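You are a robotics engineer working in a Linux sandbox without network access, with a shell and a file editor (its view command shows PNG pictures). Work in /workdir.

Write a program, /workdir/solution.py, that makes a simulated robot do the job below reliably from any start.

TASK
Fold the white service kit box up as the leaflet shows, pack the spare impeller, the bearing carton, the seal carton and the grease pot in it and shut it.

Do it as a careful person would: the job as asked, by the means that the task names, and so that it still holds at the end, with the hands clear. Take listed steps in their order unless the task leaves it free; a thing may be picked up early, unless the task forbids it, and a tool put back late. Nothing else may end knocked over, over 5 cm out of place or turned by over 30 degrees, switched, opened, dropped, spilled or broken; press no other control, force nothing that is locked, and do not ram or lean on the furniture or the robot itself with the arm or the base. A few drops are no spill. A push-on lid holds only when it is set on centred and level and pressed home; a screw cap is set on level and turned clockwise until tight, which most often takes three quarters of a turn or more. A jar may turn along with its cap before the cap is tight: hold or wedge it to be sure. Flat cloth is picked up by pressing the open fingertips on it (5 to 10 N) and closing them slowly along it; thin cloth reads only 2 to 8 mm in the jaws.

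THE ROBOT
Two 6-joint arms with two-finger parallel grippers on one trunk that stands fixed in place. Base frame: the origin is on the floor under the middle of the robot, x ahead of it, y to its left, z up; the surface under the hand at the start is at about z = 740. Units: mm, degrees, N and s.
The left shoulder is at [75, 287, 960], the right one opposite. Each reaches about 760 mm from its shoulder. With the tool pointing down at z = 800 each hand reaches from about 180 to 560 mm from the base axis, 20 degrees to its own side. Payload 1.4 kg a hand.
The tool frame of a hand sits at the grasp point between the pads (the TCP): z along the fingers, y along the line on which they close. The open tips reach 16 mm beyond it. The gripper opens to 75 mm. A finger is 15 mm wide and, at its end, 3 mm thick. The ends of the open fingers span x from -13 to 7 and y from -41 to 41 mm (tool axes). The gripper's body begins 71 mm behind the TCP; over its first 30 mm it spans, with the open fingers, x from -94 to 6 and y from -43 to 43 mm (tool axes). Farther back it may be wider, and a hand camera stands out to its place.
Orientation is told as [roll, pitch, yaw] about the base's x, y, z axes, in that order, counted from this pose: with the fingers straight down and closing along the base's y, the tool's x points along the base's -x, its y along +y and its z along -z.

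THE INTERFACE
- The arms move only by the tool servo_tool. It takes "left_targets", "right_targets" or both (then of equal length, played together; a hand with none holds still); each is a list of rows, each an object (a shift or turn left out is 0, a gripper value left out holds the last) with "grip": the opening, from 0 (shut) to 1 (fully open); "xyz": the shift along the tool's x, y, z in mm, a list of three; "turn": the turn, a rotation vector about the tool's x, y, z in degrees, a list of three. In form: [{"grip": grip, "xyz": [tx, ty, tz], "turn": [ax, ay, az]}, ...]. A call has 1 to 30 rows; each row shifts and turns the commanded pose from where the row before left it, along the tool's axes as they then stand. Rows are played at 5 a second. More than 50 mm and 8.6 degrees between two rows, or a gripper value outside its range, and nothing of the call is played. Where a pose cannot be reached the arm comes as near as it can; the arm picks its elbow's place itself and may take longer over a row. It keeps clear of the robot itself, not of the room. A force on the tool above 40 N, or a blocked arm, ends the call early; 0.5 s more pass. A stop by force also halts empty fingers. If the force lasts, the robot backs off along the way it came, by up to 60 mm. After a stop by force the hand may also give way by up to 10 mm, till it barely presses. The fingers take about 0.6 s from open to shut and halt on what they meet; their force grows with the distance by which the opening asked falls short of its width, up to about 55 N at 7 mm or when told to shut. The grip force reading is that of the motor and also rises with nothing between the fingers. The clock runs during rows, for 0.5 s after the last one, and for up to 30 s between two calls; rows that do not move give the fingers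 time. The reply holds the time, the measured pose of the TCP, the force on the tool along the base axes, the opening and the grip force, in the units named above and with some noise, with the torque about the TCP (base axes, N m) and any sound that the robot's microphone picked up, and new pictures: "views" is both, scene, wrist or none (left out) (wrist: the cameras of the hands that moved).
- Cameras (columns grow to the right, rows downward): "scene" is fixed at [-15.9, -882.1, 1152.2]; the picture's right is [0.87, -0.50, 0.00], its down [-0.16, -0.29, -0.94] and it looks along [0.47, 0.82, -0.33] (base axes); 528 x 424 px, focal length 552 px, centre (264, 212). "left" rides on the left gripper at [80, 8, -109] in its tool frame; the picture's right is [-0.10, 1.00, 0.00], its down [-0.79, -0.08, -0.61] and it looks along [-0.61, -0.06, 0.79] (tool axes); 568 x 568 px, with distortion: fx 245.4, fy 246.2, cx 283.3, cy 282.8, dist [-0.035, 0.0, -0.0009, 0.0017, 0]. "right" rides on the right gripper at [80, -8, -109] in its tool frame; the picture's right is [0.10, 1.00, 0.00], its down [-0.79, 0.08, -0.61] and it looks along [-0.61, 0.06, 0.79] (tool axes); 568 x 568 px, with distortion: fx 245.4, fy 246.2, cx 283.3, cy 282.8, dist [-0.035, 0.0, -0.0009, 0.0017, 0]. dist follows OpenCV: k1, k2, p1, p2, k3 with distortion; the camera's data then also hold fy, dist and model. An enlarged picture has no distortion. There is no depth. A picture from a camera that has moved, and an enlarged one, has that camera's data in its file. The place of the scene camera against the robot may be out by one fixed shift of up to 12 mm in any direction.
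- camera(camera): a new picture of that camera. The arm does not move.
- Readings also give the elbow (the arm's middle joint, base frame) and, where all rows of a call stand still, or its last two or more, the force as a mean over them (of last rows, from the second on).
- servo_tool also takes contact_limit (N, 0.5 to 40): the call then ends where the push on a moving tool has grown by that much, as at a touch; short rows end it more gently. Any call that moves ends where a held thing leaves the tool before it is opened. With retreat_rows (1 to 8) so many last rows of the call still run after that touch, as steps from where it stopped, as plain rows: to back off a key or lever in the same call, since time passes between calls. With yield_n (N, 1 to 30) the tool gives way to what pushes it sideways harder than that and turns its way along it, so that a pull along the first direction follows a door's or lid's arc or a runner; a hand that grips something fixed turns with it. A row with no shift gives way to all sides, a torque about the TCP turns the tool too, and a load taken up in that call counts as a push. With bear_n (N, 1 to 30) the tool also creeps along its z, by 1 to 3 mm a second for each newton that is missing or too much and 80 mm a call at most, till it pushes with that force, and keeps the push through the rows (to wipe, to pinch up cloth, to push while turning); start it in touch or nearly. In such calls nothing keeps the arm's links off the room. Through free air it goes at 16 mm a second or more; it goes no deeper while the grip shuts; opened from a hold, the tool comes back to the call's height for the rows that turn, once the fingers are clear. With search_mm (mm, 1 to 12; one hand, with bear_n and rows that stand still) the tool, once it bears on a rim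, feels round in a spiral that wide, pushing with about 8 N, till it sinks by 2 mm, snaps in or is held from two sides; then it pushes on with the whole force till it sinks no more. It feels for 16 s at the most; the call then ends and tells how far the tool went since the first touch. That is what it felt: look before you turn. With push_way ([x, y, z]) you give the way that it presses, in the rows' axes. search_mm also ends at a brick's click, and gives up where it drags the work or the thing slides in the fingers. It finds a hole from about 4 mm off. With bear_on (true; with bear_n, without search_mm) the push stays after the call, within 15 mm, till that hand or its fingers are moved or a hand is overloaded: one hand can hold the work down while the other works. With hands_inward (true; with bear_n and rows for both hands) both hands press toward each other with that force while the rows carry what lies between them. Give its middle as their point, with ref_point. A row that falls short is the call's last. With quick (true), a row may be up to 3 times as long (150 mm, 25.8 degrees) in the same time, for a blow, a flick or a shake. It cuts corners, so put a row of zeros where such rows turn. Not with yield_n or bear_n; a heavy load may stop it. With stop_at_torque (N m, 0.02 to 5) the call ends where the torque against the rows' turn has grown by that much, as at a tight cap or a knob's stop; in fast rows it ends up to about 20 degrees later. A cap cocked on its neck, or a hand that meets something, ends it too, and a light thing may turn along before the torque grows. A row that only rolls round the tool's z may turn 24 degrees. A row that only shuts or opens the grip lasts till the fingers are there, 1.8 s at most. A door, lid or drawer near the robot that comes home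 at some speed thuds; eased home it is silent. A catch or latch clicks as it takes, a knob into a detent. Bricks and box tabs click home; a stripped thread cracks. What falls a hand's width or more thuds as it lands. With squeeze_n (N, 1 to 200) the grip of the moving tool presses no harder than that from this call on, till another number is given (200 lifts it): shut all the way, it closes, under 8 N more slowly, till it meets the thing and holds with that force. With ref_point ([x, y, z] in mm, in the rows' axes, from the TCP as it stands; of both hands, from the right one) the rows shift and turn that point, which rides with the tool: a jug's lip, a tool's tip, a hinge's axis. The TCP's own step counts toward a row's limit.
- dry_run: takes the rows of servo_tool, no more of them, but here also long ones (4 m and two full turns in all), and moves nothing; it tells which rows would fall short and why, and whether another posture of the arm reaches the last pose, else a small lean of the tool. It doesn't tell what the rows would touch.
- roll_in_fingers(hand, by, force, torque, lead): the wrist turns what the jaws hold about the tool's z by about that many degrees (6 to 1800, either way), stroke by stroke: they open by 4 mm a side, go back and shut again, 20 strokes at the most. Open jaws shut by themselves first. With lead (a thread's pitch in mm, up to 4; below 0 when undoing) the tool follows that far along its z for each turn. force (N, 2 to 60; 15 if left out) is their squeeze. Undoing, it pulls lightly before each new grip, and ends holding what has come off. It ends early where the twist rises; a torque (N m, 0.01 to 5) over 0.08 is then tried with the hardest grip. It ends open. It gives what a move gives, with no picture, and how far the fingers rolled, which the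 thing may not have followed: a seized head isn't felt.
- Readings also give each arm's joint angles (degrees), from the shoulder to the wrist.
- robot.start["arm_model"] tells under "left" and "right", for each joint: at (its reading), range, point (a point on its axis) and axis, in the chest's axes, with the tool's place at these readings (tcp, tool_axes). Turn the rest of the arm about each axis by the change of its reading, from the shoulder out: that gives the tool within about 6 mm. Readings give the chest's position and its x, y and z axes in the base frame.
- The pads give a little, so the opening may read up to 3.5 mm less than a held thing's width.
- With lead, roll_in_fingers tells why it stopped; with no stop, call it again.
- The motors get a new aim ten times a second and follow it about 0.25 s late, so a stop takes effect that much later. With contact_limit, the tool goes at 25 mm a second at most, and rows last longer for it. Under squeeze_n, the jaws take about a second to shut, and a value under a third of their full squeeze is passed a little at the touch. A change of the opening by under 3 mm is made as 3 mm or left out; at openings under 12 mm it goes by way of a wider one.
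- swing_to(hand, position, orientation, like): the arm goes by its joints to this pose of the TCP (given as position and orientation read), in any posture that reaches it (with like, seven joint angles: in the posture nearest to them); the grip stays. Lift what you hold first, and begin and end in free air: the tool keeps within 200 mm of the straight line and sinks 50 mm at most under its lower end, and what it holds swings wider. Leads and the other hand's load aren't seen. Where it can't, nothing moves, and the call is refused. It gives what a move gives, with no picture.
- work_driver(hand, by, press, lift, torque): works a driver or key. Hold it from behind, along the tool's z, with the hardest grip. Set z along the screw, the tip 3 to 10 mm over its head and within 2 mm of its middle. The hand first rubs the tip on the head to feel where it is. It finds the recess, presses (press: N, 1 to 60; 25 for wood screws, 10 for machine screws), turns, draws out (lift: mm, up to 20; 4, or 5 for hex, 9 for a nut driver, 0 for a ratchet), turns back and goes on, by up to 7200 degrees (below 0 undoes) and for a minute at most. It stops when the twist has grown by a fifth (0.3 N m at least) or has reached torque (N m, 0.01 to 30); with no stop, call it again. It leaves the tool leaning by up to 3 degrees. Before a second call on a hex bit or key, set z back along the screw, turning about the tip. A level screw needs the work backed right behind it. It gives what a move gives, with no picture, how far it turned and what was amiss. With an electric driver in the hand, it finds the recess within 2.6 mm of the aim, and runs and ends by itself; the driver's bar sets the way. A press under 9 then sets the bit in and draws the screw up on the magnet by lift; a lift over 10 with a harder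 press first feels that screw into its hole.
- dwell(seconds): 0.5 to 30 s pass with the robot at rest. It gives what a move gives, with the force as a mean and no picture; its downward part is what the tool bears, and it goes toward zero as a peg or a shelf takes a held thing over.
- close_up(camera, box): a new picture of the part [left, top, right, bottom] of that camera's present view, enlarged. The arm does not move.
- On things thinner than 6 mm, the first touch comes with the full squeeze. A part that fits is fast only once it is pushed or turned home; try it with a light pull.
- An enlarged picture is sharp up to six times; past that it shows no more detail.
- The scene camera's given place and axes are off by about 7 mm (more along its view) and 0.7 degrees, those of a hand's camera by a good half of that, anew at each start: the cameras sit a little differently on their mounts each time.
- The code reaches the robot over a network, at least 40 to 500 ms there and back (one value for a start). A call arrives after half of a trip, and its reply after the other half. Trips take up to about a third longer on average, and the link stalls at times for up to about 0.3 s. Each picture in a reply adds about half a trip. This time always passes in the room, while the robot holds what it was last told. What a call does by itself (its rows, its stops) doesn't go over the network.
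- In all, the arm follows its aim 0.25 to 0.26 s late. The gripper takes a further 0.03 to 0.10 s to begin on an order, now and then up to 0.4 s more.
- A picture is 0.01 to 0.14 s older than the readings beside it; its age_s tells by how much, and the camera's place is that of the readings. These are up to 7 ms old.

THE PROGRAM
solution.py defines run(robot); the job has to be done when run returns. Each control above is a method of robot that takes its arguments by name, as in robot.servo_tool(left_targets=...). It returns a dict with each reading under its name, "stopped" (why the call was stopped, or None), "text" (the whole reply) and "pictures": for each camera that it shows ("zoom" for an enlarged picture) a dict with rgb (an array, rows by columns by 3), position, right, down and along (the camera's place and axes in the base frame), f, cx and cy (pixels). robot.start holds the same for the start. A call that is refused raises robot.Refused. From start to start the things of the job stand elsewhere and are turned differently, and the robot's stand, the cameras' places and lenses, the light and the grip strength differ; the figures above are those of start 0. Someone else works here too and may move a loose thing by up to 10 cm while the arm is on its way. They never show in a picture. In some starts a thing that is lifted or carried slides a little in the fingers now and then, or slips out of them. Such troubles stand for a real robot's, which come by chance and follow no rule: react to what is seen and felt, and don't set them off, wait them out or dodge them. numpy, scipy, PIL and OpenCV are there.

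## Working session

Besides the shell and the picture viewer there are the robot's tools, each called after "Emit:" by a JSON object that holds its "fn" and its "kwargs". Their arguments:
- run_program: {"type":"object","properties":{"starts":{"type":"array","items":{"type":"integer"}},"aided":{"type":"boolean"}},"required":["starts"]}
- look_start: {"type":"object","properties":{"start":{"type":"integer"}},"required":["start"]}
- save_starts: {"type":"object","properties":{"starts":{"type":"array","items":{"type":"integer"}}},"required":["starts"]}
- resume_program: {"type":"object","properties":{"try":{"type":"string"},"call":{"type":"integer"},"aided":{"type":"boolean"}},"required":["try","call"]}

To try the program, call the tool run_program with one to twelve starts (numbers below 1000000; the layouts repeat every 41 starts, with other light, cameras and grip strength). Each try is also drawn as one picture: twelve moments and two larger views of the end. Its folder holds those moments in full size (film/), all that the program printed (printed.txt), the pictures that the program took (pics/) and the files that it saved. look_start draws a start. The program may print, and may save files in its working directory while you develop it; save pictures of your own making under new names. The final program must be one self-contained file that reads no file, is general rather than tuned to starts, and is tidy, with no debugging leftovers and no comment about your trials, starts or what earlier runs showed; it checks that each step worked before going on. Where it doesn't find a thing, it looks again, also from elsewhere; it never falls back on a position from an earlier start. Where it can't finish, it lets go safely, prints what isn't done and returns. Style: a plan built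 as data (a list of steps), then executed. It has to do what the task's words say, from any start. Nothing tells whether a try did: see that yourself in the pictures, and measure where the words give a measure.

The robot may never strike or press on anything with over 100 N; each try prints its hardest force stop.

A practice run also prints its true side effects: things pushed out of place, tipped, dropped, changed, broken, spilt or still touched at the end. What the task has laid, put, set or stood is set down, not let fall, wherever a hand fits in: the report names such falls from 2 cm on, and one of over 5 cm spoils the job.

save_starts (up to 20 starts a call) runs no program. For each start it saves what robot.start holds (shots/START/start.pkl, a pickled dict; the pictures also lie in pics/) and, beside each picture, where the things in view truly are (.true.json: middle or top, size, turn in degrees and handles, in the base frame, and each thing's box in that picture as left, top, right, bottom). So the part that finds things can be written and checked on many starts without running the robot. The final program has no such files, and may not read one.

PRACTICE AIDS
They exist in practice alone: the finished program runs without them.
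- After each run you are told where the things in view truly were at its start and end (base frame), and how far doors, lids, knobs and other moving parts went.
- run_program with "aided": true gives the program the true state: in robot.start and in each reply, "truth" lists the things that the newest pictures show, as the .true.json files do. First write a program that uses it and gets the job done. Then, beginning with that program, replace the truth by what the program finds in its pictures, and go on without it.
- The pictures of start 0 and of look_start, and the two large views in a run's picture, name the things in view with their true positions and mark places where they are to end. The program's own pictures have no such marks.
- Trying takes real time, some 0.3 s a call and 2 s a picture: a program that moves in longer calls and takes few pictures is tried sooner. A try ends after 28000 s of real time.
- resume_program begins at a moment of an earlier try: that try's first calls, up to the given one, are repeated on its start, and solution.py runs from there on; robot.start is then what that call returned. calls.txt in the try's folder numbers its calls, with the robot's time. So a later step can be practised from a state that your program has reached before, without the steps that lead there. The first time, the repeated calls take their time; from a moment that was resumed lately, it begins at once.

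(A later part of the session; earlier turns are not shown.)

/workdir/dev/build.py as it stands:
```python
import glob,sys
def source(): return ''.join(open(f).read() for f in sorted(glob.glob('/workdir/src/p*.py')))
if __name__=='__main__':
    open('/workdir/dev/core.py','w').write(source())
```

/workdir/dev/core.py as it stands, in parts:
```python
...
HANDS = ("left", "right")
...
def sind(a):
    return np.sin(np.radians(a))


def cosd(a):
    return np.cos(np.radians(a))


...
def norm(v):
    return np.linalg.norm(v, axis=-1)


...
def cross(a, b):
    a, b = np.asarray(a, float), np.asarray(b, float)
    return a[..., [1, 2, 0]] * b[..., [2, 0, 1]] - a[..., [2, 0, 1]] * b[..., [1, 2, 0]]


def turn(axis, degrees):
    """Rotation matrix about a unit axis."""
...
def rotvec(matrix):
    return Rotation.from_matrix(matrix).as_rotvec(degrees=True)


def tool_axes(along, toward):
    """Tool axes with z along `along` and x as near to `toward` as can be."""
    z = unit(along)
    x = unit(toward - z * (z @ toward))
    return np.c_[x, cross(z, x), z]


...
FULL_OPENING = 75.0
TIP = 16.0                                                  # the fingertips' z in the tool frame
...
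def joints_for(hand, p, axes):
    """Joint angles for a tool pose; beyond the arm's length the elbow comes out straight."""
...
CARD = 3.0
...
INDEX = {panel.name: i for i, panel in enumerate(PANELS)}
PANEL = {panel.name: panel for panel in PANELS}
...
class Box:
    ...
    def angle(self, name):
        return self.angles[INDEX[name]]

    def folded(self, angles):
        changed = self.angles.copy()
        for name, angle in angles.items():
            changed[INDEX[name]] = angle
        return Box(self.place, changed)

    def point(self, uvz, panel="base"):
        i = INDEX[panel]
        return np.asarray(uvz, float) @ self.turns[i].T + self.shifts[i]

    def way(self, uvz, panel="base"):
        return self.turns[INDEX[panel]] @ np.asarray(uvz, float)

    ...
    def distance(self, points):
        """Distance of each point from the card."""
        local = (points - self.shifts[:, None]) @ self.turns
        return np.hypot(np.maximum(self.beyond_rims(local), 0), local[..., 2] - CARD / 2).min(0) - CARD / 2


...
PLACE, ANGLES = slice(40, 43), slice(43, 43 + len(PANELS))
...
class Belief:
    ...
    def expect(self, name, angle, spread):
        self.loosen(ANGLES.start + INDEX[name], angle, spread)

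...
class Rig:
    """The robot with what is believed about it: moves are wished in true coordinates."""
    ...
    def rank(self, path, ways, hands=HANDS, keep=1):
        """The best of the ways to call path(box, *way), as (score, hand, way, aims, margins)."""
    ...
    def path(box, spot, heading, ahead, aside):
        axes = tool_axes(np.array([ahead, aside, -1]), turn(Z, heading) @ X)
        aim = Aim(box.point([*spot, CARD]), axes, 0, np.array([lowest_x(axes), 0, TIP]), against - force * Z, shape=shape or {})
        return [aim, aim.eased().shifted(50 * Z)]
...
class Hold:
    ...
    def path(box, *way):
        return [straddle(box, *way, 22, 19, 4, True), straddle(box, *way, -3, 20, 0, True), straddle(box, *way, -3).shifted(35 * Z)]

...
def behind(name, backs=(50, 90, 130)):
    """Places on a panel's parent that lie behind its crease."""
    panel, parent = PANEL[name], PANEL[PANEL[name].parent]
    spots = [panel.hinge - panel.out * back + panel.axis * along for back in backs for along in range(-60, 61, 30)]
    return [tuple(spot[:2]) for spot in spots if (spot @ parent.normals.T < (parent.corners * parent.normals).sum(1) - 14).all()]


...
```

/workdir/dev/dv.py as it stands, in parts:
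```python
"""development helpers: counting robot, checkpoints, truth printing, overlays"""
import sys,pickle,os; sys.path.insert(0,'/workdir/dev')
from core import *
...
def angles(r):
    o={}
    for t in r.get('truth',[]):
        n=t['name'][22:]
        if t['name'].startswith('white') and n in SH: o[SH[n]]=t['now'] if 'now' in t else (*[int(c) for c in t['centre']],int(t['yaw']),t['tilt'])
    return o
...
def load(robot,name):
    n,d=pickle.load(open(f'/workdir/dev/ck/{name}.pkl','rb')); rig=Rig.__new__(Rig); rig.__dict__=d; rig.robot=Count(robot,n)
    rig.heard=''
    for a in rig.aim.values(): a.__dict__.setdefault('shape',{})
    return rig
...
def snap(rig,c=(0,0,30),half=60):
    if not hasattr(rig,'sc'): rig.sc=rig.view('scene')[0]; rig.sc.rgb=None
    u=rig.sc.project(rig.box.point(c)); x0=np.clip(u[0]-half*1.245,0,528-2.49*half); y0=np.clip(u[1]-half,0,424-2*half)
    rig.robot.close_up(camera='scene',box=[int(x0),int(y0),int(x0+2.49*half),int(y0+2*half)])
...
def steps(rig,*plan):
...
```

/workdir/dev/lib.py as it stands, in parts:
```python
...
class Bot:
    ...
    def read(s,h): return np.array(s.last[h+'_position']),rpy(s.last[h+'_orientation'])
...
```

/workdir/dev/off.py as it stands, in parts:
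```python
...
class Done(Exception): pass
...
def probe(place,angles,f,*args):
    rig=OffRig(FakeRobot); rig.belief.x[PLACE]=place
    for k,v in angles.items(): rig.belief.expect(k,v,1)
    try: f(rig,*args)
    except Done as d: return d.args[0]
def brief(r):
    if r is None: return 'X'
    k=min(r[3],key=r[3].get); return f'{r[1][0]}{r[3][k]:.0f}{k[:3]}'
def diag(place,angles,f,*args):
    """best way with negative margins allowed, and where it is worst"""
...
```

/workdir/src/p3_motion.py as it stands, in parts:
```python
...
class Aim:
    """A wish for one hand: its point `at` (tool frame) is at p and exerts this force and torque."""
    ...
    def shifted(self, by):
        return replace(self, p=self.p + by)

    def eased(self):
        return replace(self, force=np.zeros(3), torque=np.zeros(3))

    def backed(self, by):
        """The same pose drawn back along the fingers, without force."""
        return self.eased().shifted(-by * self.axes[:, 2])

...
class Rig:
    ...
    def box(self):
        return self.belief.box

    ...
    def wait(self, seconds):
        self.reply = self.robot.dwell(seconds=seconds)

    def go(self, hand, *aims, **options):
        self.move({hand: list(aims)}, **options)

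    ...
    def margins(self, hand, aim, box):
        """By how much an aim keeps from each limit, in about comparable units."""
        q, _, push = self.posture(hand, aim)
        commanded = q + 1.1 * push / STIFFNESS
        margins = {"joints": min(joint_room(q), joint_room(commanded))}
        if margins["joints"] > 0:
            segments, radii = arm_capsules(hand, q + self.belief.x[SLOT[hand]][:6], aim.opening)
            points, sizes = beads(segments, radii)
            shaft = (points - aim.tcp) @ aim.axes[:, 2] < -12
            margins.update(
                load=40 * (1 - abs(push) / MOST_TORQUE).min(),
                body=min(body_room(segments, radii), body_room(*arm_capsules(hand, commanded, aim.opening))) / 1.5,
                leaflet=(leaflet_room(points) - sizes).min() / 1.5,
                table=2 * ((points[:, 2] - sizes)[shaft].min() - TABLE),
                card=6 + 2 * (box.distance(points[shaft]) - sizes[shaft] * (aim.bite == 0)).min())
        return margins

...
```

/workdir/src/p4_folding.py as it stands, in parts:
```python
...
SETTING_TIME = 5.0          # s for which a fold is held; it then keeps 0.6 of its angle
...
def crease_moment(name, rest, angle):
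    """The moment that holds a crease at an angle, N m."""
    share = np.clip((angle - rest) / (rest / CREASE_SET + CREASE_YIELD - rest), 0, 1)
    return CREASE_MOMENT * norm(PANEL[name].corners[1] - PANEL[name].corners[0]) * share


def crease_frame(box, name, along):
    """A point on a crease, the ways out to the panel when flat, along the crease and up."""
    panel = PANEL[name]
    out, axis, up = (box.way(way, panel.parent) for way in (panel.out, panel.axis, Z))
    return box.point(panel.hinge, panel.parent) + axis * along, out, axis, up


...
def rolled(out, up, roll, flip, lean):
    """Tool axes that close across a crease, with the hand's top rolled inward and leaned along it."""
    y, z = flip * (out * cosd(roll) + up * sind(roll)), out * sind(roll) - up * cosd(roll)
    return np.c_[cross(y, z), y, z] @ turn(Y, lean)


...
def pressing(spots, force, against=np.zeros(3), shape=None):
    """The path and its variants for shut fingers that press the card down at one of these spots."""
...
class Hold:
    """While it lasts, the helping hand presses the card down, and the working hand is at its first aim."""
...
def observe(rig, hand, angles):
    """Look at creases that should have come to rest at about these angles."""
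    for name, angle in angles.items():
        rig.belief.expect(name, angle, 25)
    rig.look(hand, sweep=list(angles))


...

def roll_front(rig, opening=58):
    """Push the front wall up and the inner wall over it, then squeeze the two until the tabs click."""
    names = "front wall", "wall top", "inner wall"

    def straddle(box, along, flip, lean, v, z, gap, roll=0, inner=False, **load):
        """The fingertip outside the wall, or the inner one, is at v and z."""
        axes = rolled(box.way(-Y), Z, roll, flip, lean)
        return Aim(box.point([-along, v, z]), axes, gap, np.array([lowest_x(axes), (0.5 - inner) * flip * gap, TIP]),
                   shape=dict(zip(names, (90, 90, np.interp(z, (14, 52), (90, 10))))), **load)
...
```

Emit:
{"fn": "resume_program", "kwargs": {"try": "041_start0", "call": 251, "aided": true}}

```text
start 0: the program ran to its end; ended at 578 s after 33 calls; force stops 0; side effects: none; picture: runs/048_start0/film.png
truly, at the start (base frame, mm): white service kit box middle [428.0, 18.0, 741.0], turned -175.0 degrees; spare impeller middle [639.0, 179.0, 749.0], turned 109.0 degrees; white service kit box inside top [428.0, 16.0, 743.0], turned -175.0 degrees; bearing carton middle [424.0, 270.0, 748.0], turned -92.0 degrees; seal carton middle [508.0, -498.0, 749.0], turned -111.0 degrees; grease pot middle [302.0, -366.0, 749.0], turned -155.0 degrees; white service kit box right lid wing middle [334.0, -213.0, 741.0], turned to 0.0 degrees (shut 90.0, open 0.0); white service kit box lid middle [446.0, -201.0, 741.0], turned to 0.0 degrees (shut 90.0, open 0.0); white service kit box lid flap middle [454.0, -303.0, 741.0], turned to 0.0 degrees (shut 90.0, open 0.0); white service kit box right back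 ear middle [315.0, -104.0, 741.0], turned to 0.0 degrees (shut 90.0, open 0.0); white service kit box right front ear middle [297.0, 120.0, 741.0], turned to -0.0 degrees (shut 90.0, open 0.0); white service kit box back wall middle [437.0, -94.0, 741.0], turned to -0.0 degrees (shut 90.0, open 0.0); white service kit box right side middle [306.0, 8.0, 741.0], turned to 0.0 degrees (shut 90.0, open 0.0); white service kit box left lid wing middle [557.0, -195.0, 741.0], turned to 0.0 degrees (shut 90.0, open 0.0); white service kit box front wall middle [419.0, 130.0, 741.0], turned to -0.0 degrees (shut 90.0, open 0.0); white service kit box wall top middle [416.0, 158.0, 741.0], turned to -0.0 degrees (shut 90.0, open 0.0)
truly, at the end (base frame, mm): white service kit box middle [389.0, 29.0, 741.0], turned -179.0 degrees; spare impeller middle [639.0, 179.0, 749.0], turned 109.0 degrees; white service kit box inside top [389.0, 28.0, 743.0], turned -179.0 degrees; bearing carton middle [424.0, 270.0, 748.0], turned -92.0 degrees; seal carton middle [508.0, -498.0, 749.0], turned -111.0 degrees; grease pot middle [302.0, -366.0, 749.0], turned -155.0 degrees; white service kit box wall top middle [388.0, 113.0, 793.0], turned to 80.9 degrees (shut 90.0, open 0.0); white service kit box right back ear middle [321.0, -54.0, 768.0], turned to 90.6 degrees (shut 90.0, open 0.0); white service kit box inner wall middle [388.0, 109.0, 768.0], turned to 98.2 degrees (shut 90.0, open 0.0); white service kit box front wall middle [388.0, 116.0, 767.0], turned to 89.5 degrees (shut 90.0, open 0.0); white service kit box right front ear middle [320.0, 112.0, 768.0], turned to 89.6 degrees (shut 90.0, open 0.0); white service kit box back wall middle [390.0, -83.0, 742.0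], turned to 0.1 degrees (shut 90.0, open 0.0); white service kit box left back ear middle [458.0, -53.0, 768.0], turned to 90.6 degrees (shut 90.0, open 0.0); white service kit box right side middle [292.0, 28.0, 767.0], turned to 88.8 degrees (shut 90.0, open 0.0); white service kit box left front ear middle [455.0, 114.0, 768.0], turned to 89.6 degrees (shut 90.0, open 0.0); white service kit box left side middle [486.0, 31.0, 767.0], turned to 88.8 degrees (shut 90.0, open 0.0)
truly, parts that move: white service kit box right lid wing turns from 90 (shut) to 0 (open) degrees: 0 at the start, 0 to 0 on the way, 0 at the end; white service kit box lid turns from 90 (shut) to 0 (open) degrees: 0 at the start, -0.1 to 0 on the way, -0.1 at the end; white service kit box lid flap turns from 90 (shut) to 0 (open) degrees: 0 at the start, 0 to 0 on the way, 0 at the end; white service kit box right back ear turns from 90 (shut) to 0 (open) degrees: 0 at the start, 0 to 90.7 on the way, 90.6 at the end; white service kit box right front ear turns from 90 (shut) to 0 (open) degrees: -0 at the start, -0 to 112.6 on the way, 89.6 at the end; white service kit box back wall turns from 90 (shut) to 0 (open) degrees: -0 at the start, -0 to 0.2 on the way, 0.1 at the end; white service kit box right side turns from 90 (shut) to 0 (open) degrees: 0 at the start, 0 to 91.1 on the way, 88.8 at the end; white service kit box left lid wing turns from 90 (shut) to 0 (open) degrees: 0 at the start, 0 to 0 on the way, 0 at the end
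SOUND 278 ['heard: click, click']
t576 roll_front  FW=90/89 IW=98/98 LBE=91/91 LFE=90/90 LS=89/89 RBE=91/91 RFE=90/90 RS=89/89 WT=81/81 d(-2,4,-0.3)@389,29,-179
CK front 048_start0 call 283 t 576.1
```

```bash
cd /workdir; dev/ls | tail -7
```

```text
273 l@12,-87,4 e-3,0,-2 F-1,3,-10 w35/7 IW=53 WT=97
274 l@10,-88,4 e-5,0,-3 F0,1,-2 w9/44 IW=110 WT=70 RFE=90 LFE=90 RS=88 LS=88
275 l@11,-87,3 e-4,1,-4 F3,-7,-2 w9/44 IW=111 WT=69
276 l@12,-90,3 e-3,-2,-4 F0,4,-4 w13/10 IW=103 WT=78
277 l@13,-81,65 e-2,3,-1 F1,-2,0 w0/42 box389,29,741,-179,0 IW=101
278 l@16,-82,53 e1,1,-1 F1,-1,-22 w0/42 WT=81 IW=98
279 l@14,-82,97 e-1,2,3 F-1,1,0 w0/43
```

```bash
cd /workdir
cat > dev/t14.py <<'E'
from off import *
from multiprocessing import Pool
S={'left side':89,'right side':89,'front wall':90,'wall top':81,'inner wall':98,**{n:90 for n in INDEX if 'ear' in n}}
def f(pl):
    o=[]
    for n in ('right wing','left wing','flap'):
        o+=[n,brief(probe(pl,S,lift_edge,n)),brief(probe(pl,S,raise_edge,n,60)),brief(probe(pl,{**S,n:20},fold_over,n,165,behind(n,(60,100))))]
    o+=['back',brief(probe(pl,S,raise_edge,'back wall',40,'flap'))]
    return pl,o
if __name__=='__main__':
  for pl,o in Pool(2).imap(f,[(x,y,181) for x in (389,) for y in (29,130)]): print(pl,*o)
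E
cd dev; time python3 t14.py; cat old_crimp.py
```

```text
(389, 29, 181) right wing r12loa X l7twi left wing r11loa r4Hlo r6Hlo flap r22loa r5Hlo r5Hlo back r18Hlo
(389, 130, 181) right wing r13loa l2twi l7twi left wing r9loa r6gap r6twi flap r19loa r9gap r9Hlo back r19joi
def crimp_ear(rig, name, spots, reach=33):
    """One finger stays on the side, the other sweeps the ear round; then they squeeze the two together."""
    ear, side = PANEL[name], PANEL[name].parent

    def path(box, upright, lean):
        rest, flare = box.angle(name), PANEL[side].width * cosd(min(box.angle(side), upright))

        def at(a, off=0.0):
            shape = {side: upright if off == 0 else box.angle(side), name: a}
            bent = box.folded({side: upright})
            out, top, inward = (bent.way(way, side) for way in (ear.out, PANEL[side].out, Z))
            corner = bent.point(ear.hinge, side)
            onward = inward * cosd(a) - out * sind(a)
            first, second = corner - out * reach - inward * 2, corner + (out * cosd(a) + inward * sind(a)) * reach - onward * 2
            toward = inward * cosd(a / 2) - out * sind(a / 2)
            axes = turn(inward, lean) @ tool_axes(-top, toward)
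            push = crease_moment(name, rest, a) / reach * 1000 * (off == 0)
            opening = min(norm(second - first), FULL_OPENING)
            return Aim((first + second) / 2 - toward * off - top * 2, axes, opening, np.array([5 * cosd(a / 2), 0, TIP]),
                       push * (onward + inward), shape=shape)
        start = at(rest, 8 + flare)
        sweep = [at(a) for a in np.linspace(rest, 160, 9)]
        shut = replace(at(180), opening=6, bite=6).eased()
        free = replace(at(rest_after(180), 6 + flare), opening=FULL_OPENING)
        return [start.backed(40), start, *sweep, shut, at(140, 3), free, free.backed(40)]

    with Hold(rig, path, product((85, 90), (-15, 0, 15)), *pressing(spots, 10)) as hold:
        hand, aims = hold.hand, path(rig.box, *hold.way)
        rig.go(hand, *aims[:2])
        for k in range(2, 11, 3):
            rig.go(hand, *aims[k:k + 3], swing=5)
        rig.go(hand, aims[-4], rest=3, squeeze_n=25)
        rig.go(hand, *aims[-3:], swing=8, step=15, squeeze_n=200)
    observe(rig, hand, {name: rest_after(178), side: rig.box.angle(side)})


real	0m35.811s
user	0m49.632s
sys	0m2.383s
```

```bash
cd /workdir; cat > solution.py <<'E'
import sys; sys.path.insert(0,'/workdir/dev')
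from dv import *
def run(robot):
    rig=load(robot,'front')
    steps(rig,*[s for n in ('left wing','flap','right wing') for s in ((lift_edge,n),(fold_over,n,168,behind(n,(60,100))),(n.replace(' ',''),))]); snap(rig,(0,150,30),60)
E
```

```text
(no output)
```

Emit:
{"fn": "resume_program", "kwargs": {"try": "048_start0", "call": 283, "aided": true}}

```text
start 0: the program ran to its end; ended at 834 s after 139 calls; force stops 0; side effects: none; picture: runs/049_start0/film.png
truly, at the start (base frame, mm): white service kit box middle [428.0, 18.0, 741.0], turned -175.0 degrees; spare impeller middle [639.0, 179.0, 749.0], turned 109.0 degrees; white service kit box inside top [428.0, 16.0, 743.0], turned -175.0 degrees; bearing carton middle [424.0, 270.0, 748.0], turned -92.0 degrees; seal carton middle [508.0, -498.0, 749.0], turned -111.0 degrees; grease pot middle [302.0, -366.0, 749.0], turned -155.0 degrees; white service kit box right lid wing middle [334.0, -213.0, 741.0], turned to 0.0 degrees (shut 90.0, open 0.0); white service kit box lid middle [446.0, -201.0, 741.0], turned to 0.0 degrees (shut 90.0, open 0.0); white service kit box lid flap middle [454.0, -303.0, 741.0], turned to 0.0 degrees (shut 90.0, open 0.0); white service kit box right back ear middle [315.0, -104.0, 741.0], turned to 0.0 degrees (shut 90.0, open 0.0); white service kit box right front ear middle [297.0, 120.0, 741.0], turned to -0.0 degrees (shut 90.0, open 0.0); white service kit box back wall middle [437.0, -94.0, 741.0], turned to -0.0 degrees (shut 90.0, open 0.0); white service kit box right side middle [306.0, 8.0, 741.0], turned to 0.0 degrees (shut 90.0, open 0.0); white service kit box left lid wing middle [557.0, -195.0, 741.0], turned to 0.0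 degrees (shut 90.0, open 0.0); white service kit box front wall middle [419.0, 130.0, 741.0], turned to -0.0 degrees (shut 90.0, open 0.0); white service kit box wall top middle [416.0, 158.0, 741.0], turned to -0.0 degrees (shut 90.0, open 0.0)
truly, at the end (base frame, mm): white service kit box middle [268.0, 67.0, 742.0], turned 179.0 degrees; spare impeller middle [639.0, 179.0, 749.0], turned 109.0 degrees; white service kit box inside top [267.0, 66.0, 743.0], turned 179.0 degrees; bearing carton middle [424.0, 270.0, 748.0], turned -92.0 degrees; seal carton middle [508.0, -498.0, 749.0], turned -111.0 degrees; grease pot middle [302.0, -366.0, 749.0], turned -155.0 degrees; white service kit box lid flap middle [261.0, -254.0, 746.0], turned to 13.5 degrees (shut 90.0, open 0.0); white service kit box left lid wing middle [363.0, -157.0, 760.0], turned to 66.9 degrees (shut 90.0, open 0.0); white service kit box lid middle [263.0, -152.0, 741.0], turned to 0.0 degrees (shut 90.0, open 0.0); white service kit box right lid wing middle [151.0, -153.0, 742.0], turned to 0.5 degrees (shut 90.0, open 0.0); white service kit box back wall middle [265.0, -45.0, 742.0], turned to -0.1 degrees (shut 90.0, open 0.0); white service kit box left back ear middle [334.0, -17.0, 768.0], turned to 89.7 degrees (shut 90.0, open 0.0); white service kit box right back ear middle [197.0, -14.0, 768.0], turned to 89.8 degrees (shut 90.0, open 0.0); white service kit box wall top middle [269.0, 151.0, 793.0], turned to 80.9 degrees (shut 90.0, open 0.0); white service kit box front wall middle [269.0, 154.0, 767.0], turned to 89.5 degrees (shut 90.0, open 0.0); white service kit box inner wall middle [269.0, 147.0, 768.0], turned to 98.2 degrees (shut 90.0, open 0.0)
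truly, parts that move: white service kit box right lid wing turns from 90 (shut) to 0 (open) degrees: 0 at the start, 0 to 0.5 on the way, 0.5 at the end; white service kit box lid turns from 90 (shut) to 0 (open) degrees: 0 at the start, -0.2 to 0.1 on the way, 0 at the end; white service kit box lid flap turns from 90 (shut) to 0 (open) degrees: 0 at the start, 0 to 39.4 on the way, 13.5 at the end; white service kit box right back ear turns from 90 (shut) to 0 (open) degrees: 0 at the start, 0 to 90.7 on the way, 89.8 at the end; white service kit box right front ear turns from 90 (shut) to 0 (open) degrees: -0 at the start, -0 to 112.6 on the way, 89.6 at the end; white service kit box back wall turns from 90 (shut) to 0 (open) degrees: -0 at the start, -0.2 to 0.2 on the way, -0.1 at the end; white service kit box right side turns from 90 (shut) to 0 (open) degrees: 0 at the start, 0 to 91.1 on the way, 88.7 at the end; white service kit box left lid wing turns from 90 (shut) to 0 (open) degrees: 0 at the start, 0 to 99.7 on the way, 66.9 at the end
t710 lift_edge left wing FW=90/90 IW=98/98 LBE=90/90 LFE=90/90 LS=89/89 LW=7/7 RFE=90/90 WT=81/81 d(-1,2,-0.5)@270,40,178
t752 fold_over left wing LW=67/67 RBE=90/90 RS=89/89 d(0,3,-0.5)@270,40,177
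CK leftwing 049_start0 call 380 t 751.6
t831 lift_edge flap FL=14/13 d(-1,3,-0.3)@268,67,179
TROUBLE fold_over ['flap'] the arms can't do that together where the box lies
```

```bash
cd /workdir
python3 - <<'E'
s=open('src/p3_motion.py').read()
s=s.replace("""            shaft = (points - aim.tcp) @ aim.axes[:, 2] < -12
""","""            shaft = (points - aim.tcp) @ aim.axes[:, 2] < -12
            gripping = (np.arange(len(sizes)) % len(radii) < 8) & (aim.bite > 0)
""")
s=s.replace("card=6 + 2 * (box.distance(points[shaft]) - sizes[shaft] * (aim.bite == 0)).min())","card=6 + 2 * (box.distance(points) - sizes)[shaft & ~gripping].min())")
open('src/p3_motion.py','w').write(s)
s=open('src/p4_folding.py').read()
b=s.index("def roll_front(")
s=s[:b]+'''def raise_back(rig, thrust=5):
    """Carry the flap's edge up on the pad of an open finger until the back wall stands."""
    name, width = "back wall", 256.5

    def path(box, along, flip, first, last):
        hinge, out, _, up = crease_frame(box, name, along)
        rest = box.angle(name)

        def at(a, onward=1.0, thrust=thrust):
            axes = rolled(out, up, np.interp(a, (0, 90), (first, last)), flip, 0)
            pad = np.array([0.5, flip * FULL_OPENING / 2, TIP - min(width * sind(rest) + CARD / 2 + a / 3, 14)])
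            force = onward * (up * cosd(a) - out * sind(a)) - thrust * np.interp(a, (30, 70), (1, 0)) * (out * cosd(a) + up * sind(a))
            return Aim(hinge + width * (out * cosd(a) + up * sind(a)), axes, FULL_OPENING, pad, force, shape={name: a})
        beside = at(rest, 0, 0).shifted(7 * out)
        back = [at(a, 0, 0) for a in (85, 70, 55)]
        return [beside.shifted(40 * Z), beside, at(rest, -1), *[at(a) for a in np.linspace(rest + 3, 102, 12)],
                *back, back[-1].shifted(30 * out + 20 * Z)]

    ways = product((-45, 0, 45), (1, -1), (-5, -20), (-10, 10, 30))
    with Hold(rig, path, ways, *pressing(list(product((-30, 0, 30), (-30, 0))), 16)) as hold:
        hand, aims = hold.hand, path(rig.box, *hold.way)
        rig.go(hand, aims[1].shifted(8 * Z))
        rig.go(hand, replace(aims[1], force=-1.5 * Z), aims[2], step=4, rest=1)
        for aim in aims[3:-4]:
            rig.go(hand, aim, step=8)
        rig.wait(SETTING_TIME)
        rig.go(hand, *aims[-4:], step=20)
    observe(rig, hand, {name: 50})


def twist_panel(rig, name, pinches, carrier, carried, last, spots):
    """Pinch a panel and turn it round its crease while the other hand holds the base.

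    `pinches` are places on the flat blank with the ways into them; the crease `carrier` gives way meanwhile."""
    panel = PANEL[name]

    def path(box, pinch, flip, lean, first, final):
        rest, before = box.angle(name), box.angle(carrier)

        def at(a, carrying, opening=CARD):
            shape = {carrier: carrying, name: a}
            bent, inward = box.folded(shape), turn(Z, lean) @ [*pinch[2:], 0]
            axes = tool_axes(bent.way(inward, name), bent.way(flip * cross(inward, Z), name))
            torque = bent.way(panel.axis, name) * crease_moment(name, rest, a) * (opening == CARD)
            return Aim(bent.point([*pinch[:2], CARD / 2], name), axes, opening, torque=torque, bite=9 * (opening == CARD), shape=shape)
        start, end = at(rest, before, 60), at(0.6 * last, before, 30)
        turning = [at(a, c) for a, c in zip(np.linspace(rest, last, 7), [before, *np.linspace(first, final, 6)])]
        return [start.backed(40), start, *turning, at(0.6 * last, before).eased(), end, end.backed(40)]

    ways = [(pinch, flip, lean, *pair) for pinch, flip, lean, pair in product(pinches, (1, -1), (-25, 0, 25), carried)]
    with Hold(rig, path, ways, *pressing(spots, 14)) as hold:
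        hand, aims = hold.hand, path(rig.box, *hold.way)
        rig.go(hand, *aims[:2])
        rig.go(hand, aims[2], rest=3, squeeze_n=40)
        for aim in aims[3:-3]:
            rig.go(hand, aim, swing=7)
        rig.wait(SETTING_TIME)
        rig.go(hand, *aims[-3:], swing=8, step=15, squeeze_n=200)
    observe(rig, hand, {name: 0.6 * last, carrier: rig.box.angle(carrier)})


'''+s[b:]
open('src/p4_folding.py','w').write(s)
E
python3 dev/build.py; cat > dev/t14.py <<'E'
from off import *
from multiprocessing import Pool
S={'left side':89,'right side':89,'front wall':90,'wall top':81,'inner wall':98,**{n:90 for n in INDEX if 'ear' in n}}
SP=list(product((-30,30),(-30,20)))
def f(a):
    pl,k=a; B={**S,'back wall':50}
    if k==0: diag(pl,S,raise_back)
    if k in(1,2): s=(1,-1)[k-1]; diag(pl,B,twist_panel,('right','left')[k-1]+' wing',[(s*123,274,0,-1)],'back wall',[(c,c) for c in (30,50,70,88)],152,SP)
    if k==3: diag(pl,{**B,'left wing':90,'right wing':90},twist_panel,'flap',[(u,329,0,-1) for u in (-40,0,40)],'back wall',[(50,c) for c in (10,25,40)],152,SP)
if __name__=='__main__':
  Pool(2).map(f,[((389,29,181),k) for k in range(4)])
E
cd dev; time python3 t14.py
```

```text
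raise_back (-12, 'l', (-45, -1, -5, 30), {'joints': (-12, 18)}) (-2, 'r', (45, -1, -5, -10), {'joints': (-2, 14)}) H (21, 'l', ((30, -30), 90, 0.1, -0.4), {}) (18, 'r', ((30, 0), 225, 0.1, 0.8), {})
flap (-30, 'l', ((-40, 329, 0, -1), -1, -25, 50, 40), {'joints': (-30, 0)}) (-3, 'r', ((0, 329, 0, -1), -1, -25, 50, 10), {'joints': (-1, 11), 'card': (5, 8)}) H (23, 'l', ((30, -30), 90, 0.1, -0.4), {}) (19, 'r', ((30, -30), 180, -0.2, 0.4), {})
real	0m5.095s
user	0m7.236s
sys	0m0.216s
```

```bash
cd /workdir; python3 - <<'E'
s=open('src/p4_folding.py').read()
s=s.replace("def path(box, along, flip, first, last):\n        hinge, out, _, up = crease_frame(box, name, along)","def path(box, along, flip, first, last, lean):\n        hinge, out, _, up = crease_frame(box, name, along)")
s=s.replace("axes = rolled(out, up, np.interp(a, (0, 90), (first, last)), flip, 0)","axes = rolled(out, up, np.interp(a, (0, 90), (first, last)), flip, lean * min(a / 60, 1))")
s=s.replace("ways = product((-45, 0, 45), (1, -1), (-5, -20), (-10, 10, 30))","ways = product((-45, 0, 45), (1, -1), (-5, -20), (-20, 0), (-30, 0, 30))")
open('src/p4_folding.py','w').write(s)
E
python3 dev/build.py; cd dev; sed -i 's/  Pool(2).map(f,\(.*\))$/  list(map(f,\1))/' t14.py; time python3 t14.py
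```

```text
raise_back (-12, 'l', (-45, -1, -5, 0, -30), {'joints': (-12, 18)}) (23, 'r', (0, -1, -5, -20, -30), {}) H (21, 'l', ((30, -30), 90, 0.1, -0.4), {}) (18, 'r', ((30, 0), 225, 0.1, 0.8), {})
right wing (-35, 'l', ((123, 274, 0, -1), -1, -25, 50, 50), {'joints': (-35, 8)}) (-3, 'r', ((123, 274, 0, -1), -1, 0, 30, 30), {'joints': (2, 8), 'card': (0, 10)}) H (23, 'l', ((30, -30), 90, 0.1, -0.4), {}) (20, 'r', ((30, 20), 225, -0.2, 0.4), {})
left wing (-35, 'l', ((-123, 274, 0, -1), 1, 0, 50, 50), {'joints': (-35, 0)}) (-12, 'r', ((-123, 274, 0, -1), -1, 0, 70, 70), {'joints': (-12, 8)}) H (23, 'l', ((30, -30), 90, 0.1, -0.4), {}) (20, 'r', ((30, 20), 225, -0.2, 0.4), {})
flap (-30, 'l', ((-40, 329, 0, -1), -1, -25, 50, 40), {'joints': (-30, 0)}) (-3, 'r', ((0, 329, 0, -1), -1, -25, 50, 10), {'joints': (-1, 11), 'card': (5, 8)}) H (23, 'l', ((30, -30), 90, 0.1, -0.4), {}) (19, 'r', ((30, -30), 180, -0.2, 0.4), {})
real	0m8.341s
user	0m8.205s
sys	0m0.046s
```

```bash
cd /workdir; cat >> dev/off.py <<'E'
def solo(place,angles,f,*args):
    class D(OffRig):
        def choose(s,path,ways,hands=HANDS): raise Done(s.rank(path,ways,hands))
        def choose_pair(s,path,ways,helping,helps,m): raise Done(s.rank(path,ways))
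    rig=D(FakeRobot); rig.belief.x[PLACE]=place
    for k,v in angles.items(): rig.belief.expect(k,v,1)
    try: f(rig,*args)
    except Done as d:
        if not d.args[0]: return 'X'.ljust(8)
        _,h,w,_,m=d.args[0][0]; m={k:v for k,v in m.items() if k!='card'}; k=min(m,key=m.get); return f'{h[0]}{m[k]:.0f}{k[:3]}'.ljust(8)
E
cat > dev/t14.py <<'E'
from off import *
from multiprocessing import Pool
S={'left side':89,'right side':89,'front wall':90,'wall top':81,'inner wall':98,**{n:90 for n in INDEX if 'ear' in n}}
SP=list(product((-30,30),(-30,20)))
_m=Rig.margins
def m(s,*a):
    r=_m(s,*a)
    if 'card' in r: r['card']=r['card']*1+14
    return r
Rig.margins=m
def f(pl):
    B={**S,'back wall':50}
    return pl,[solo(pl,S,raise_back)]+[solo(pl,B,twist_panel,n+' wing',[(s*123,274,0,-1)],'back wall',[(50,c) for c in (15,30,50,70,88)],152,SP) for s,n in ((1,'right'),(-1,'left'))]+[solo(pl,{**B,'left wing':90,'right wing':90},twist_panel,'flap',[(u,329,0,-1) for u in (-40,0,40)],'back wall',[(50,c) for c in (10,25,40)],152,SP)]
if __name__=='__main__':
  for pl,o in Pool(2).imap(f,[(x,y,a) for a in (150,180,210,240,270) for x in (310,370) for y in (-60,30,120)]): print(pl,*o)
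E
cd dev; time python3 t14.py
```

```text
(310, -60, 150) X        X        r22joi   X       
(310, 30, 150) X        X        r34joi   X       
(310, 120, 150) X        X        r32joi   X       
(370, -60, 150) X        X        r20joi   X       
(370, 30, 150) X        X        r30joi   X       
(370, 120, 150) X        X        r37loa   X       
(310, -60, 180) r29loa   X        X        X       
(310, 30, 180) r29loa   X        r9joi    X       
(310, 120, 180) r29loa   X        r7joi    X       
(370, -60, 180) r29loa   r15joi   X        r13joi  
(370, 30, 180) r29loa   r2joi    r3joi    X       
(370, 120, 180) r29loa   X        r2joi    X       
(310, -60, 210) r27bod   X        X        r2joi   
(310, 30, 210) r27bod   r3joi    X        r19joi  
(310, 120, 210) r27bod   r11joi   X        r14joi  
(370, -60, 210) r4lea    X        X        X       
(370, 30, 210) r4lea    X        X        r12joi  
(370, 120, 210) r4lea    X        X        r17joi  
(310, -60, 240) X        X        X        X       
(310, 30, 240) X        X        X        X       
(310, 120, 240) X        X        X        X       
(370, -60, 240) X        X        X        X       
(370, 30, 240) X        X        X        X       
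(370, 120, 240) X        X        X        X       
(310, -60, 270) X        X        X        X       
(310, 30, 270) X        X        X        X       
(310, 120, 270) X        X        X        X       
(370, -60, 270) X        X        X        X       
(370, 30, 270) X        X        X        X       
(370, 120, 270) X        X        X        X       
real	0m10.871s
user	0m20.175s
sys	0m0.098s
```

```bash
cd /workdir; python3 - <<'E'
s=open('src/p4_folding.py').read()
a=s.index("    def path(box, pinch, flip, lean, first, final):"); b=s.index("    with Hold(rig, path, ways, *pressing(spots, 14)) as hold:")
s=s[:a]+'''    def path(box, pinch, flip, lean, ahead, final):
        rest, before = box.angle(name), box.angle(carrier)

        def at(a, carrying, opening=CARD):
            shape = {carrier: carrying, name: a}
            bent, inward = box.folded(shape), turn(Z, lean) @ [*pinch[2:], 0]
            axes = tool_axes(bent.way(inward, name), bent.way(flip * cross(inward, Z), name))
            torque = bent.way(panel.axis, name) * crease_moment(name, rest, a) * (opening == CARD)
            return Aim(bent.point([*pinch[:2], CARD / 2], name), axes, opening, torque=torque, bite=9 * (opening == CARD), shape=shape)
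        start = replace(at(rest + ahead, before, 60), p=at(rest, before).p, shape={})
        turning = [at(*pair) for pair in np.linspace((rest + ahead, before), (last, final), 7)]
        loose = max(0.6 * last, rest + ahead), (before + final) / 2
        return [start.backed(35), start, *turning, at(*loose).eased(), at(*loose, 30), at(*loose, 30).backed(30)]

    ways = product(pinches, (1, -1), (-40, -20, 0, 20, 40), (0, 20), carried)
'''+s[b:]
open('src/p4_folding.py','w').write(s)
E
python3 dev/build.py; cat > dev/t14.py <<'E'
from off import *
from multiprocessing import Pool
S={'left side':89,'right side':89,'front wall':90,'wall top':81,'inner wall':98,**{n:90 for n in INDEX if 'ear' in n}}
SP=list(product((-30,30),(-30,20)))
_m=Rig.margins
def m(s,*a):
    r=_m(s,*a)
    if 'card' in r: r['card']=r['card']*1+14
    return r
Rig.margins=m
def f(pl):
    B={**S,'back wall':50}; o=[]
    for s,n in ((1,'right wing'),(-1,'left wing')):
        o+=[solo(pl,{**B,n:r},twist_panel,n,[(s*123,274,0,-1)],'back wall',(15,30,50,70,88),t,SP) for r,t in ((0,152),(0,115),(69,152))]+['|']
    return pl,o+[solo(pl,{**B,'left wing':90,'right wing':90,'flap':r},twist_panel,'flap',[(u,329,0,-1) for u in (-40,0,40)],'back wall',(10,25,40),t,SP) for r,t in ((0,152),(0,115))]
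if __name__=='__main__':
  for pl,o in Pool(2).imap(f,[(x,y,a) for a in (165,180,195) for x in (340,390) for y in (-60,30)]): print(pl,*o)
E
cd dev; time python3 t14.py
```

```text
(340, -60, 165) X        X        r9bod    | r10joi   r22joi   r27joi   | X        r26bod  
(340, 30, 165) X        X        r9bod    | r16joi   r34joi   r16joi   | X        r21joi  
(390, -60, 165) X        X        r24joi   | r7joi    r19joi   r26joi   | r15joi   r37loa  
(390, 30, 165) X        X        r20bod   | r11joi   r32joi   r11joi   | X        r38loa  
(340, -60, 180) r2bod    r10bod   r12joi   | X        r12joi   r13joi   | r16joi   r32joi  
(340, 30, 180) r2bod    r1bod    r29joi   | r6joi    r17joi   r26joi   | r12joi   r37loa  
(390, -60, 180) r15joi   r17joi   r15joi   | X        r3joi    r8joi    | r15joi   r36joi  
(390, 30, 180) r10bod   r32joi   r31joi   | r1joi    r14joi   r19joi   | r11joi   r37loa  
(340, -60, 195) r7joi    r14joi   r7joi    | X        r2joi    X        | r16joi   r31joi  
(340, 30, 195) r16joi   r19joi   r14joi   | X        r1joi    r4joi    | r15joi   r38loa  
(390, -60, 195) r3joi    r11joi   r4joi    | X        X        X        | r18joi   r38loa  
(390, 30, 195) r11joi   r11joi   r13joi   | X        X        X        | r14joi   r38loa  
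real	0m30.773s
user	0m59.410s
sys	0m0.150s
```

```bash
cd /workdir; sed -i 's/at(\*loose, 30), at(\*loose, 30).backed(30)/at(*loose, 22), at(*loose, 22).backed(30)/' src/p4_folding.py; python3 dev/build.py; cat >> dev/dv.py <<'E'
TRAY=list(product((-30,30),(-30,20)))
def wing(rig,n,t): twist_panel(rig,n+' wing',[((123 if n=='right' else -123),274,0,-1)],'back wall',(15,30,50,70,88),t,TRAY)
def flap(rig,t): twist_panel(rig,'flap',[(u,329,0,-1) for u in (-40,0,40)],'back wall',(10,25,40),t,TRAY)
E
cat > solution.py <<'E'
import sys; sys.path.insert(0,'/workdir/dev')
from dv import *
def run(robot):
    rig=load(robot,'front')
    steps(rig,(raise_back,),('back',),(wing,'right',115),(wing,'right',152),(wing,'left',115),(wing,'left',152),('wings',),(flap,152),('flap',)); snap(rig,(0,100,80),70)
E
```

```text
(no output)
```

Emit:
{"fn": "resume_program", "kwargs": {"try": "048_start0", "call": 283, "aided": true}}

```text
start 0: the program ran to its end; ended at 594 s after 7 calls; force stops 0; side effects: sk box is still touched; picture: runs/050_start0/film.png
truly, at the start (base frame, mm): white service kit box middle [428.0, 18.0, 741.0], turned -175.0 degrees; spare impeller middle [639.0, 179.0, 749.0], turned 109.0 degrees; white service kit box inside top [428.0, 16.0, 743.0], turned -175.0 degrees; bearing carton middle [424.0, 270.0, 748.0], turned -92.0 degrees; seal carton middle [508.0, -498.0, 749.0], turned -111.0 degrees; grease pot middle [302.0, -366.0, 749.0], turned -155.0 degrees; white service kit box right lid wing middle [334.0, -213.0, 741.0], turned to 0.0 degrees (shut 90.0, open 0.0); white service kit box lid middle [446.0, -201.0, 741.0], turned to 0.0 degrees (shut 90.0, open 0.0); white service kit box lid flap middle [454.0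, -303.0, 741.0], turned to 0.0 degrees (shut 90.0, open 0.0); white service kit box right back ear middle [315.0, -104.0, 741.0], turned to 0.0 degrees (shut 90.0, open 0.0); white service kit box right front ear middle [297.0, 120.0, 741.0], turned to -0.0 degrees (shut 90.0, open 0.0); white service kit box back wall middle [437.0, -94.0, 741.0], turned to -0.0 degrees (shut 90.0, open 0.0); white service kit box right side middle [306.0, 8.0, 741.0], turned to 0.0 degrees (shut 90.0, open 0.0); white service kit box left lid wing middle [557.0, -195.0, 741.0], turned to 0.0 degrees (shut 90.0, open 0.0); white service kit box front wall middle [419.0, 130.0, 741.0], turned to -0.0 degrees (shut 90.0, open 0.0); white service kit box wall top middle [416.0, 158.0, 741.0], turned to -0.0 degrees (shut 90.0, open 0.0)
truly, at the end (base frame, mm): white service kit box middle [390.0, 28.0, 741.0], turned -179.0 degrees; spare impeller middle [639.0, 179.0, 749.0], turned 109.0 degrees; white service kit box inside top [390.0, 27.0, 743.0], turned -179.0 degrees; bearing carton middle [424.0, 270.0, 748.0], turned -92.0 degrees; seal carton middle [508.0, -498.0, 749.0], turned -111.0 degrees; grease pot middle [302.0, -366.0, 749.0], turned -155.0 degrees; white service kit box lid flap middle [394.0, -293.0, 742.0], turned to 0.4 degrees (shut 90.0, open 0.0); white service kit box inner wall middle [389.0, 108.0, 768.0], turned to 98.2 degrees (shut 90.0, open 0.0); white service kit box front wall middle [389.0, 115.0, 767.0], turned to 89.5 degrees (shut 90.0, open 0.0); white service kit box wall top middle [389.0, 112.0, 793.0], turned to 80.9 degrees (shut 90.0, open 0.0); white service kit box right side middle [293.0, 27.0, 767.0], turned to 88.8 degrees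 (shut 90.0, open 0.0); white service kit box right front ear middle [321.0, 111.0, 768.0], turned to 89.6 degrees (shut 90.0, open 0.0); white service kit box right back ear middle [322.0, -55.0, 768.0], turned to 90.6 degrees (shut 90.0, open 0.0); white service kit box left front ear middle [456.0, 113.0, 768.0], turned to 89.6 degrees (shut 90.0, open 0.0); white service kit box left side middle [487.0, 30.0, 767.0], turned to 88.7 degrees (shut 90.0, open 0.0); white service kit box lid middle [392.0, -191.0, 741.0], turned to -0.0 degrees (shut 90.0, open 0.0)
truly, parts that move: white service kit box right lid wing turns from 90 (shut) to 0 (open) degrees: 0 at the start, 0 to 0.3 on the way, 0.3 at the end; white service kit box lid turns from 90 (shut) to 0 (open) degrees: 0 at the start, -0.2 to 0 on the way, -0 at the end; white service kit box lid flap turns from 90 (shut) to 0 (open) degrees: 0 at the start, 0 to 0.4 on the way, 0.4 at the end; white service kit box right back ear turns from 90 (shut) to 0 (open) degrees: 0 at the start, 0 to 90.6 on the way, 90.6 at the end; white service kit box right front ear turns from 90 (shut) to 0 (open) degrees: -0 at the start, -0 to 89.6 on the way, 89.6 at the end; white service kit box back wall turns from 90 (shut) to 0 (open) degrees: -0 at the start, -0 to 0.1 on the way, 0.1 at the end; white service kit box right side turns from 90 (shut) to 0 (open) degrees: 0 at the start, 0 to 88.8 on the way, 88.8 at the end; white service kit box left lid wing turns from 90 (shut) to 0 (open) degrees: 0 at the start, 0 to 0.2 on the way, 0.2 at the end
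ODD 289 stopped in row 4 (left hand): the arm was blocked (hand on something outside); the commanded pose is now the measured one []
TROUBLE raise_back [] stopped in row 4 (left hand): the arm was blocked (hand on something outside); the commanded pose is now the measured one
```

```bash
cd /workdir; dev/ls | head -60
```

```text
  pair ('right', (-45, -1, -5, -20, -30), ((0, 0), 90, 0.4, -0.8))
```

```bash
cd /workdir; cat runs/050_start0/log.txt; cat runs/050_start0/calls.txt | tail -8; ls runs/050_start0/film | tail -3
```

```text
  pair ('right', (-45, -1, -5, -20, -30), ((0, 0), 90, 0.4, -0.8))
284 travel r@-44,355,41 e1,5,-2 r0,0,-1 F2,0,-1 w75/0 box389,29,741,-179,0 WT=81 IW=98 FW=90 RFE=90 RS=89 LS=89
286 travel l@2,-1,52 e2,-1,-1 r0,-1,0 F0,1,-1 w0/42 RBE=91 LBE=91
287 land l@4,-2,10 e4,-2,-3 r0,-1,0 F0,0,-1 w0/42
288 land l@4,-3,2 e4,-3,-1 r0,-1,0 F-1,1,-6 w0/42
289 land l@7,2,4 e0,0,0 r0,0,0 F0,1,-4 w0/42
283 577.0 s camera
284 583.3 s servo_tool
285 583.5 s camera
286 588.9 s servo_tool
287 590.2 s servo_tool
288 591.7 s servo_tool
289 593.7 s servo_tool
290 593.9 s close_up
09_594s.png
10_594s.png
11_594s.png
```

View /workdir/runs/050_start0/film.png

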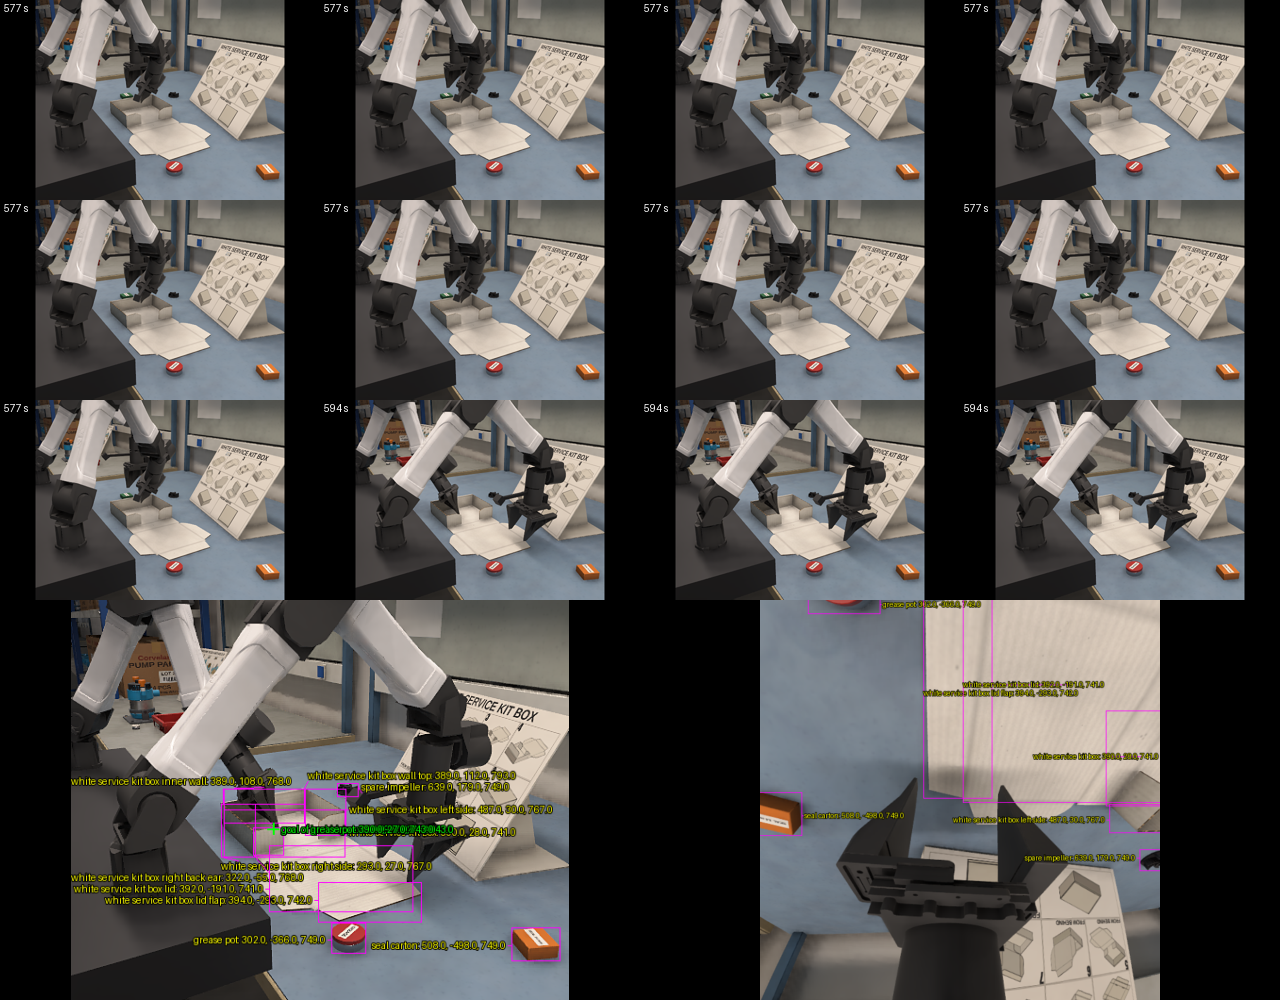

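```bash
cd /workdir; cat > dev/blk.py <<'E'
import sys,glob,pickle; sys.path.insert(0,'/workdir/dev')
from core import *
np.set_printoptions(precision=1,suppress=True,linewidth=170)
ok=[]
for f in sorted(glob.glob('/workdir/runs/*/raw.pkl')):
    F=open(f,'rb'); prev={}
    while True:
        try: n,d,stop=pickle.load(F)
        except EOFError: break
        for h,(cmd,read,*r) in d.items():
            if stop and 'blocked' in stop and h in stop and h in prev:
                print(f[14:17],n,stop[:30],joints_for(h,*cmd)-joints_for(h,*prev[h]),'mm',norm(cmd[0]-prev[h][0]).round(),'rot',norm(rotvec(cmd[1].T@prev[h][1])).round())
            elif not stop: ok.append((*abs(joints_for(h,*cmd)-joints_for(h,*read)),norm(cmd[0]-read[0]),norm(rotvec(cmd[1].T@read[1]))))
            prev[h]=read
ok=np.array(ok); print(len(ok))
for k in range(8): print(k,ok[ok[:,k].argmax()])
E
python3 dev/blk.py
```

```text
028 86 stopped in row 9 (right hand): [  7.4 -24.5  64.2 -48.6  16.8   1.1] mm 116.0 rot 20.0
033 73 stopped in row 11 (right hand) [ 3.1  0.2 14.9 -1.8  4.3 -1.8] mm 120.0 rot 15.0
050 289 stopped in row 4 (left hand):  [ 0.6  3.5  4.8 11.1  1.8  3. ] mm 113.0 rot 21.0
1294
0 [ 3.4  0.9  3.1 11.2  4.6  2.5 76.2 15.1]
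1 [  0.9   8.2   4.    5.3   0.7   0.7 112.   17.7]
2 [ 0.4  6.1  6.3  4.5  4.8  1.3 91.9  9.2]
3 [ 2.3  0.6  1.  15.1  3.9  2.9 78.1 17.6]
4 [  0.6   4.3   2.8   9.6  13.9   1.5 103.4  21.7]
5 [ 1.8  5.4  1.5 11.   2.4  4.6 63.3  8.8]
6 [  0.9   8.2   4.    5.3   0.7   0.7 112.   17.7]
7 [  0.6   4.3   2.8   9.6  13.9   1.5 103.4  21.7]
```

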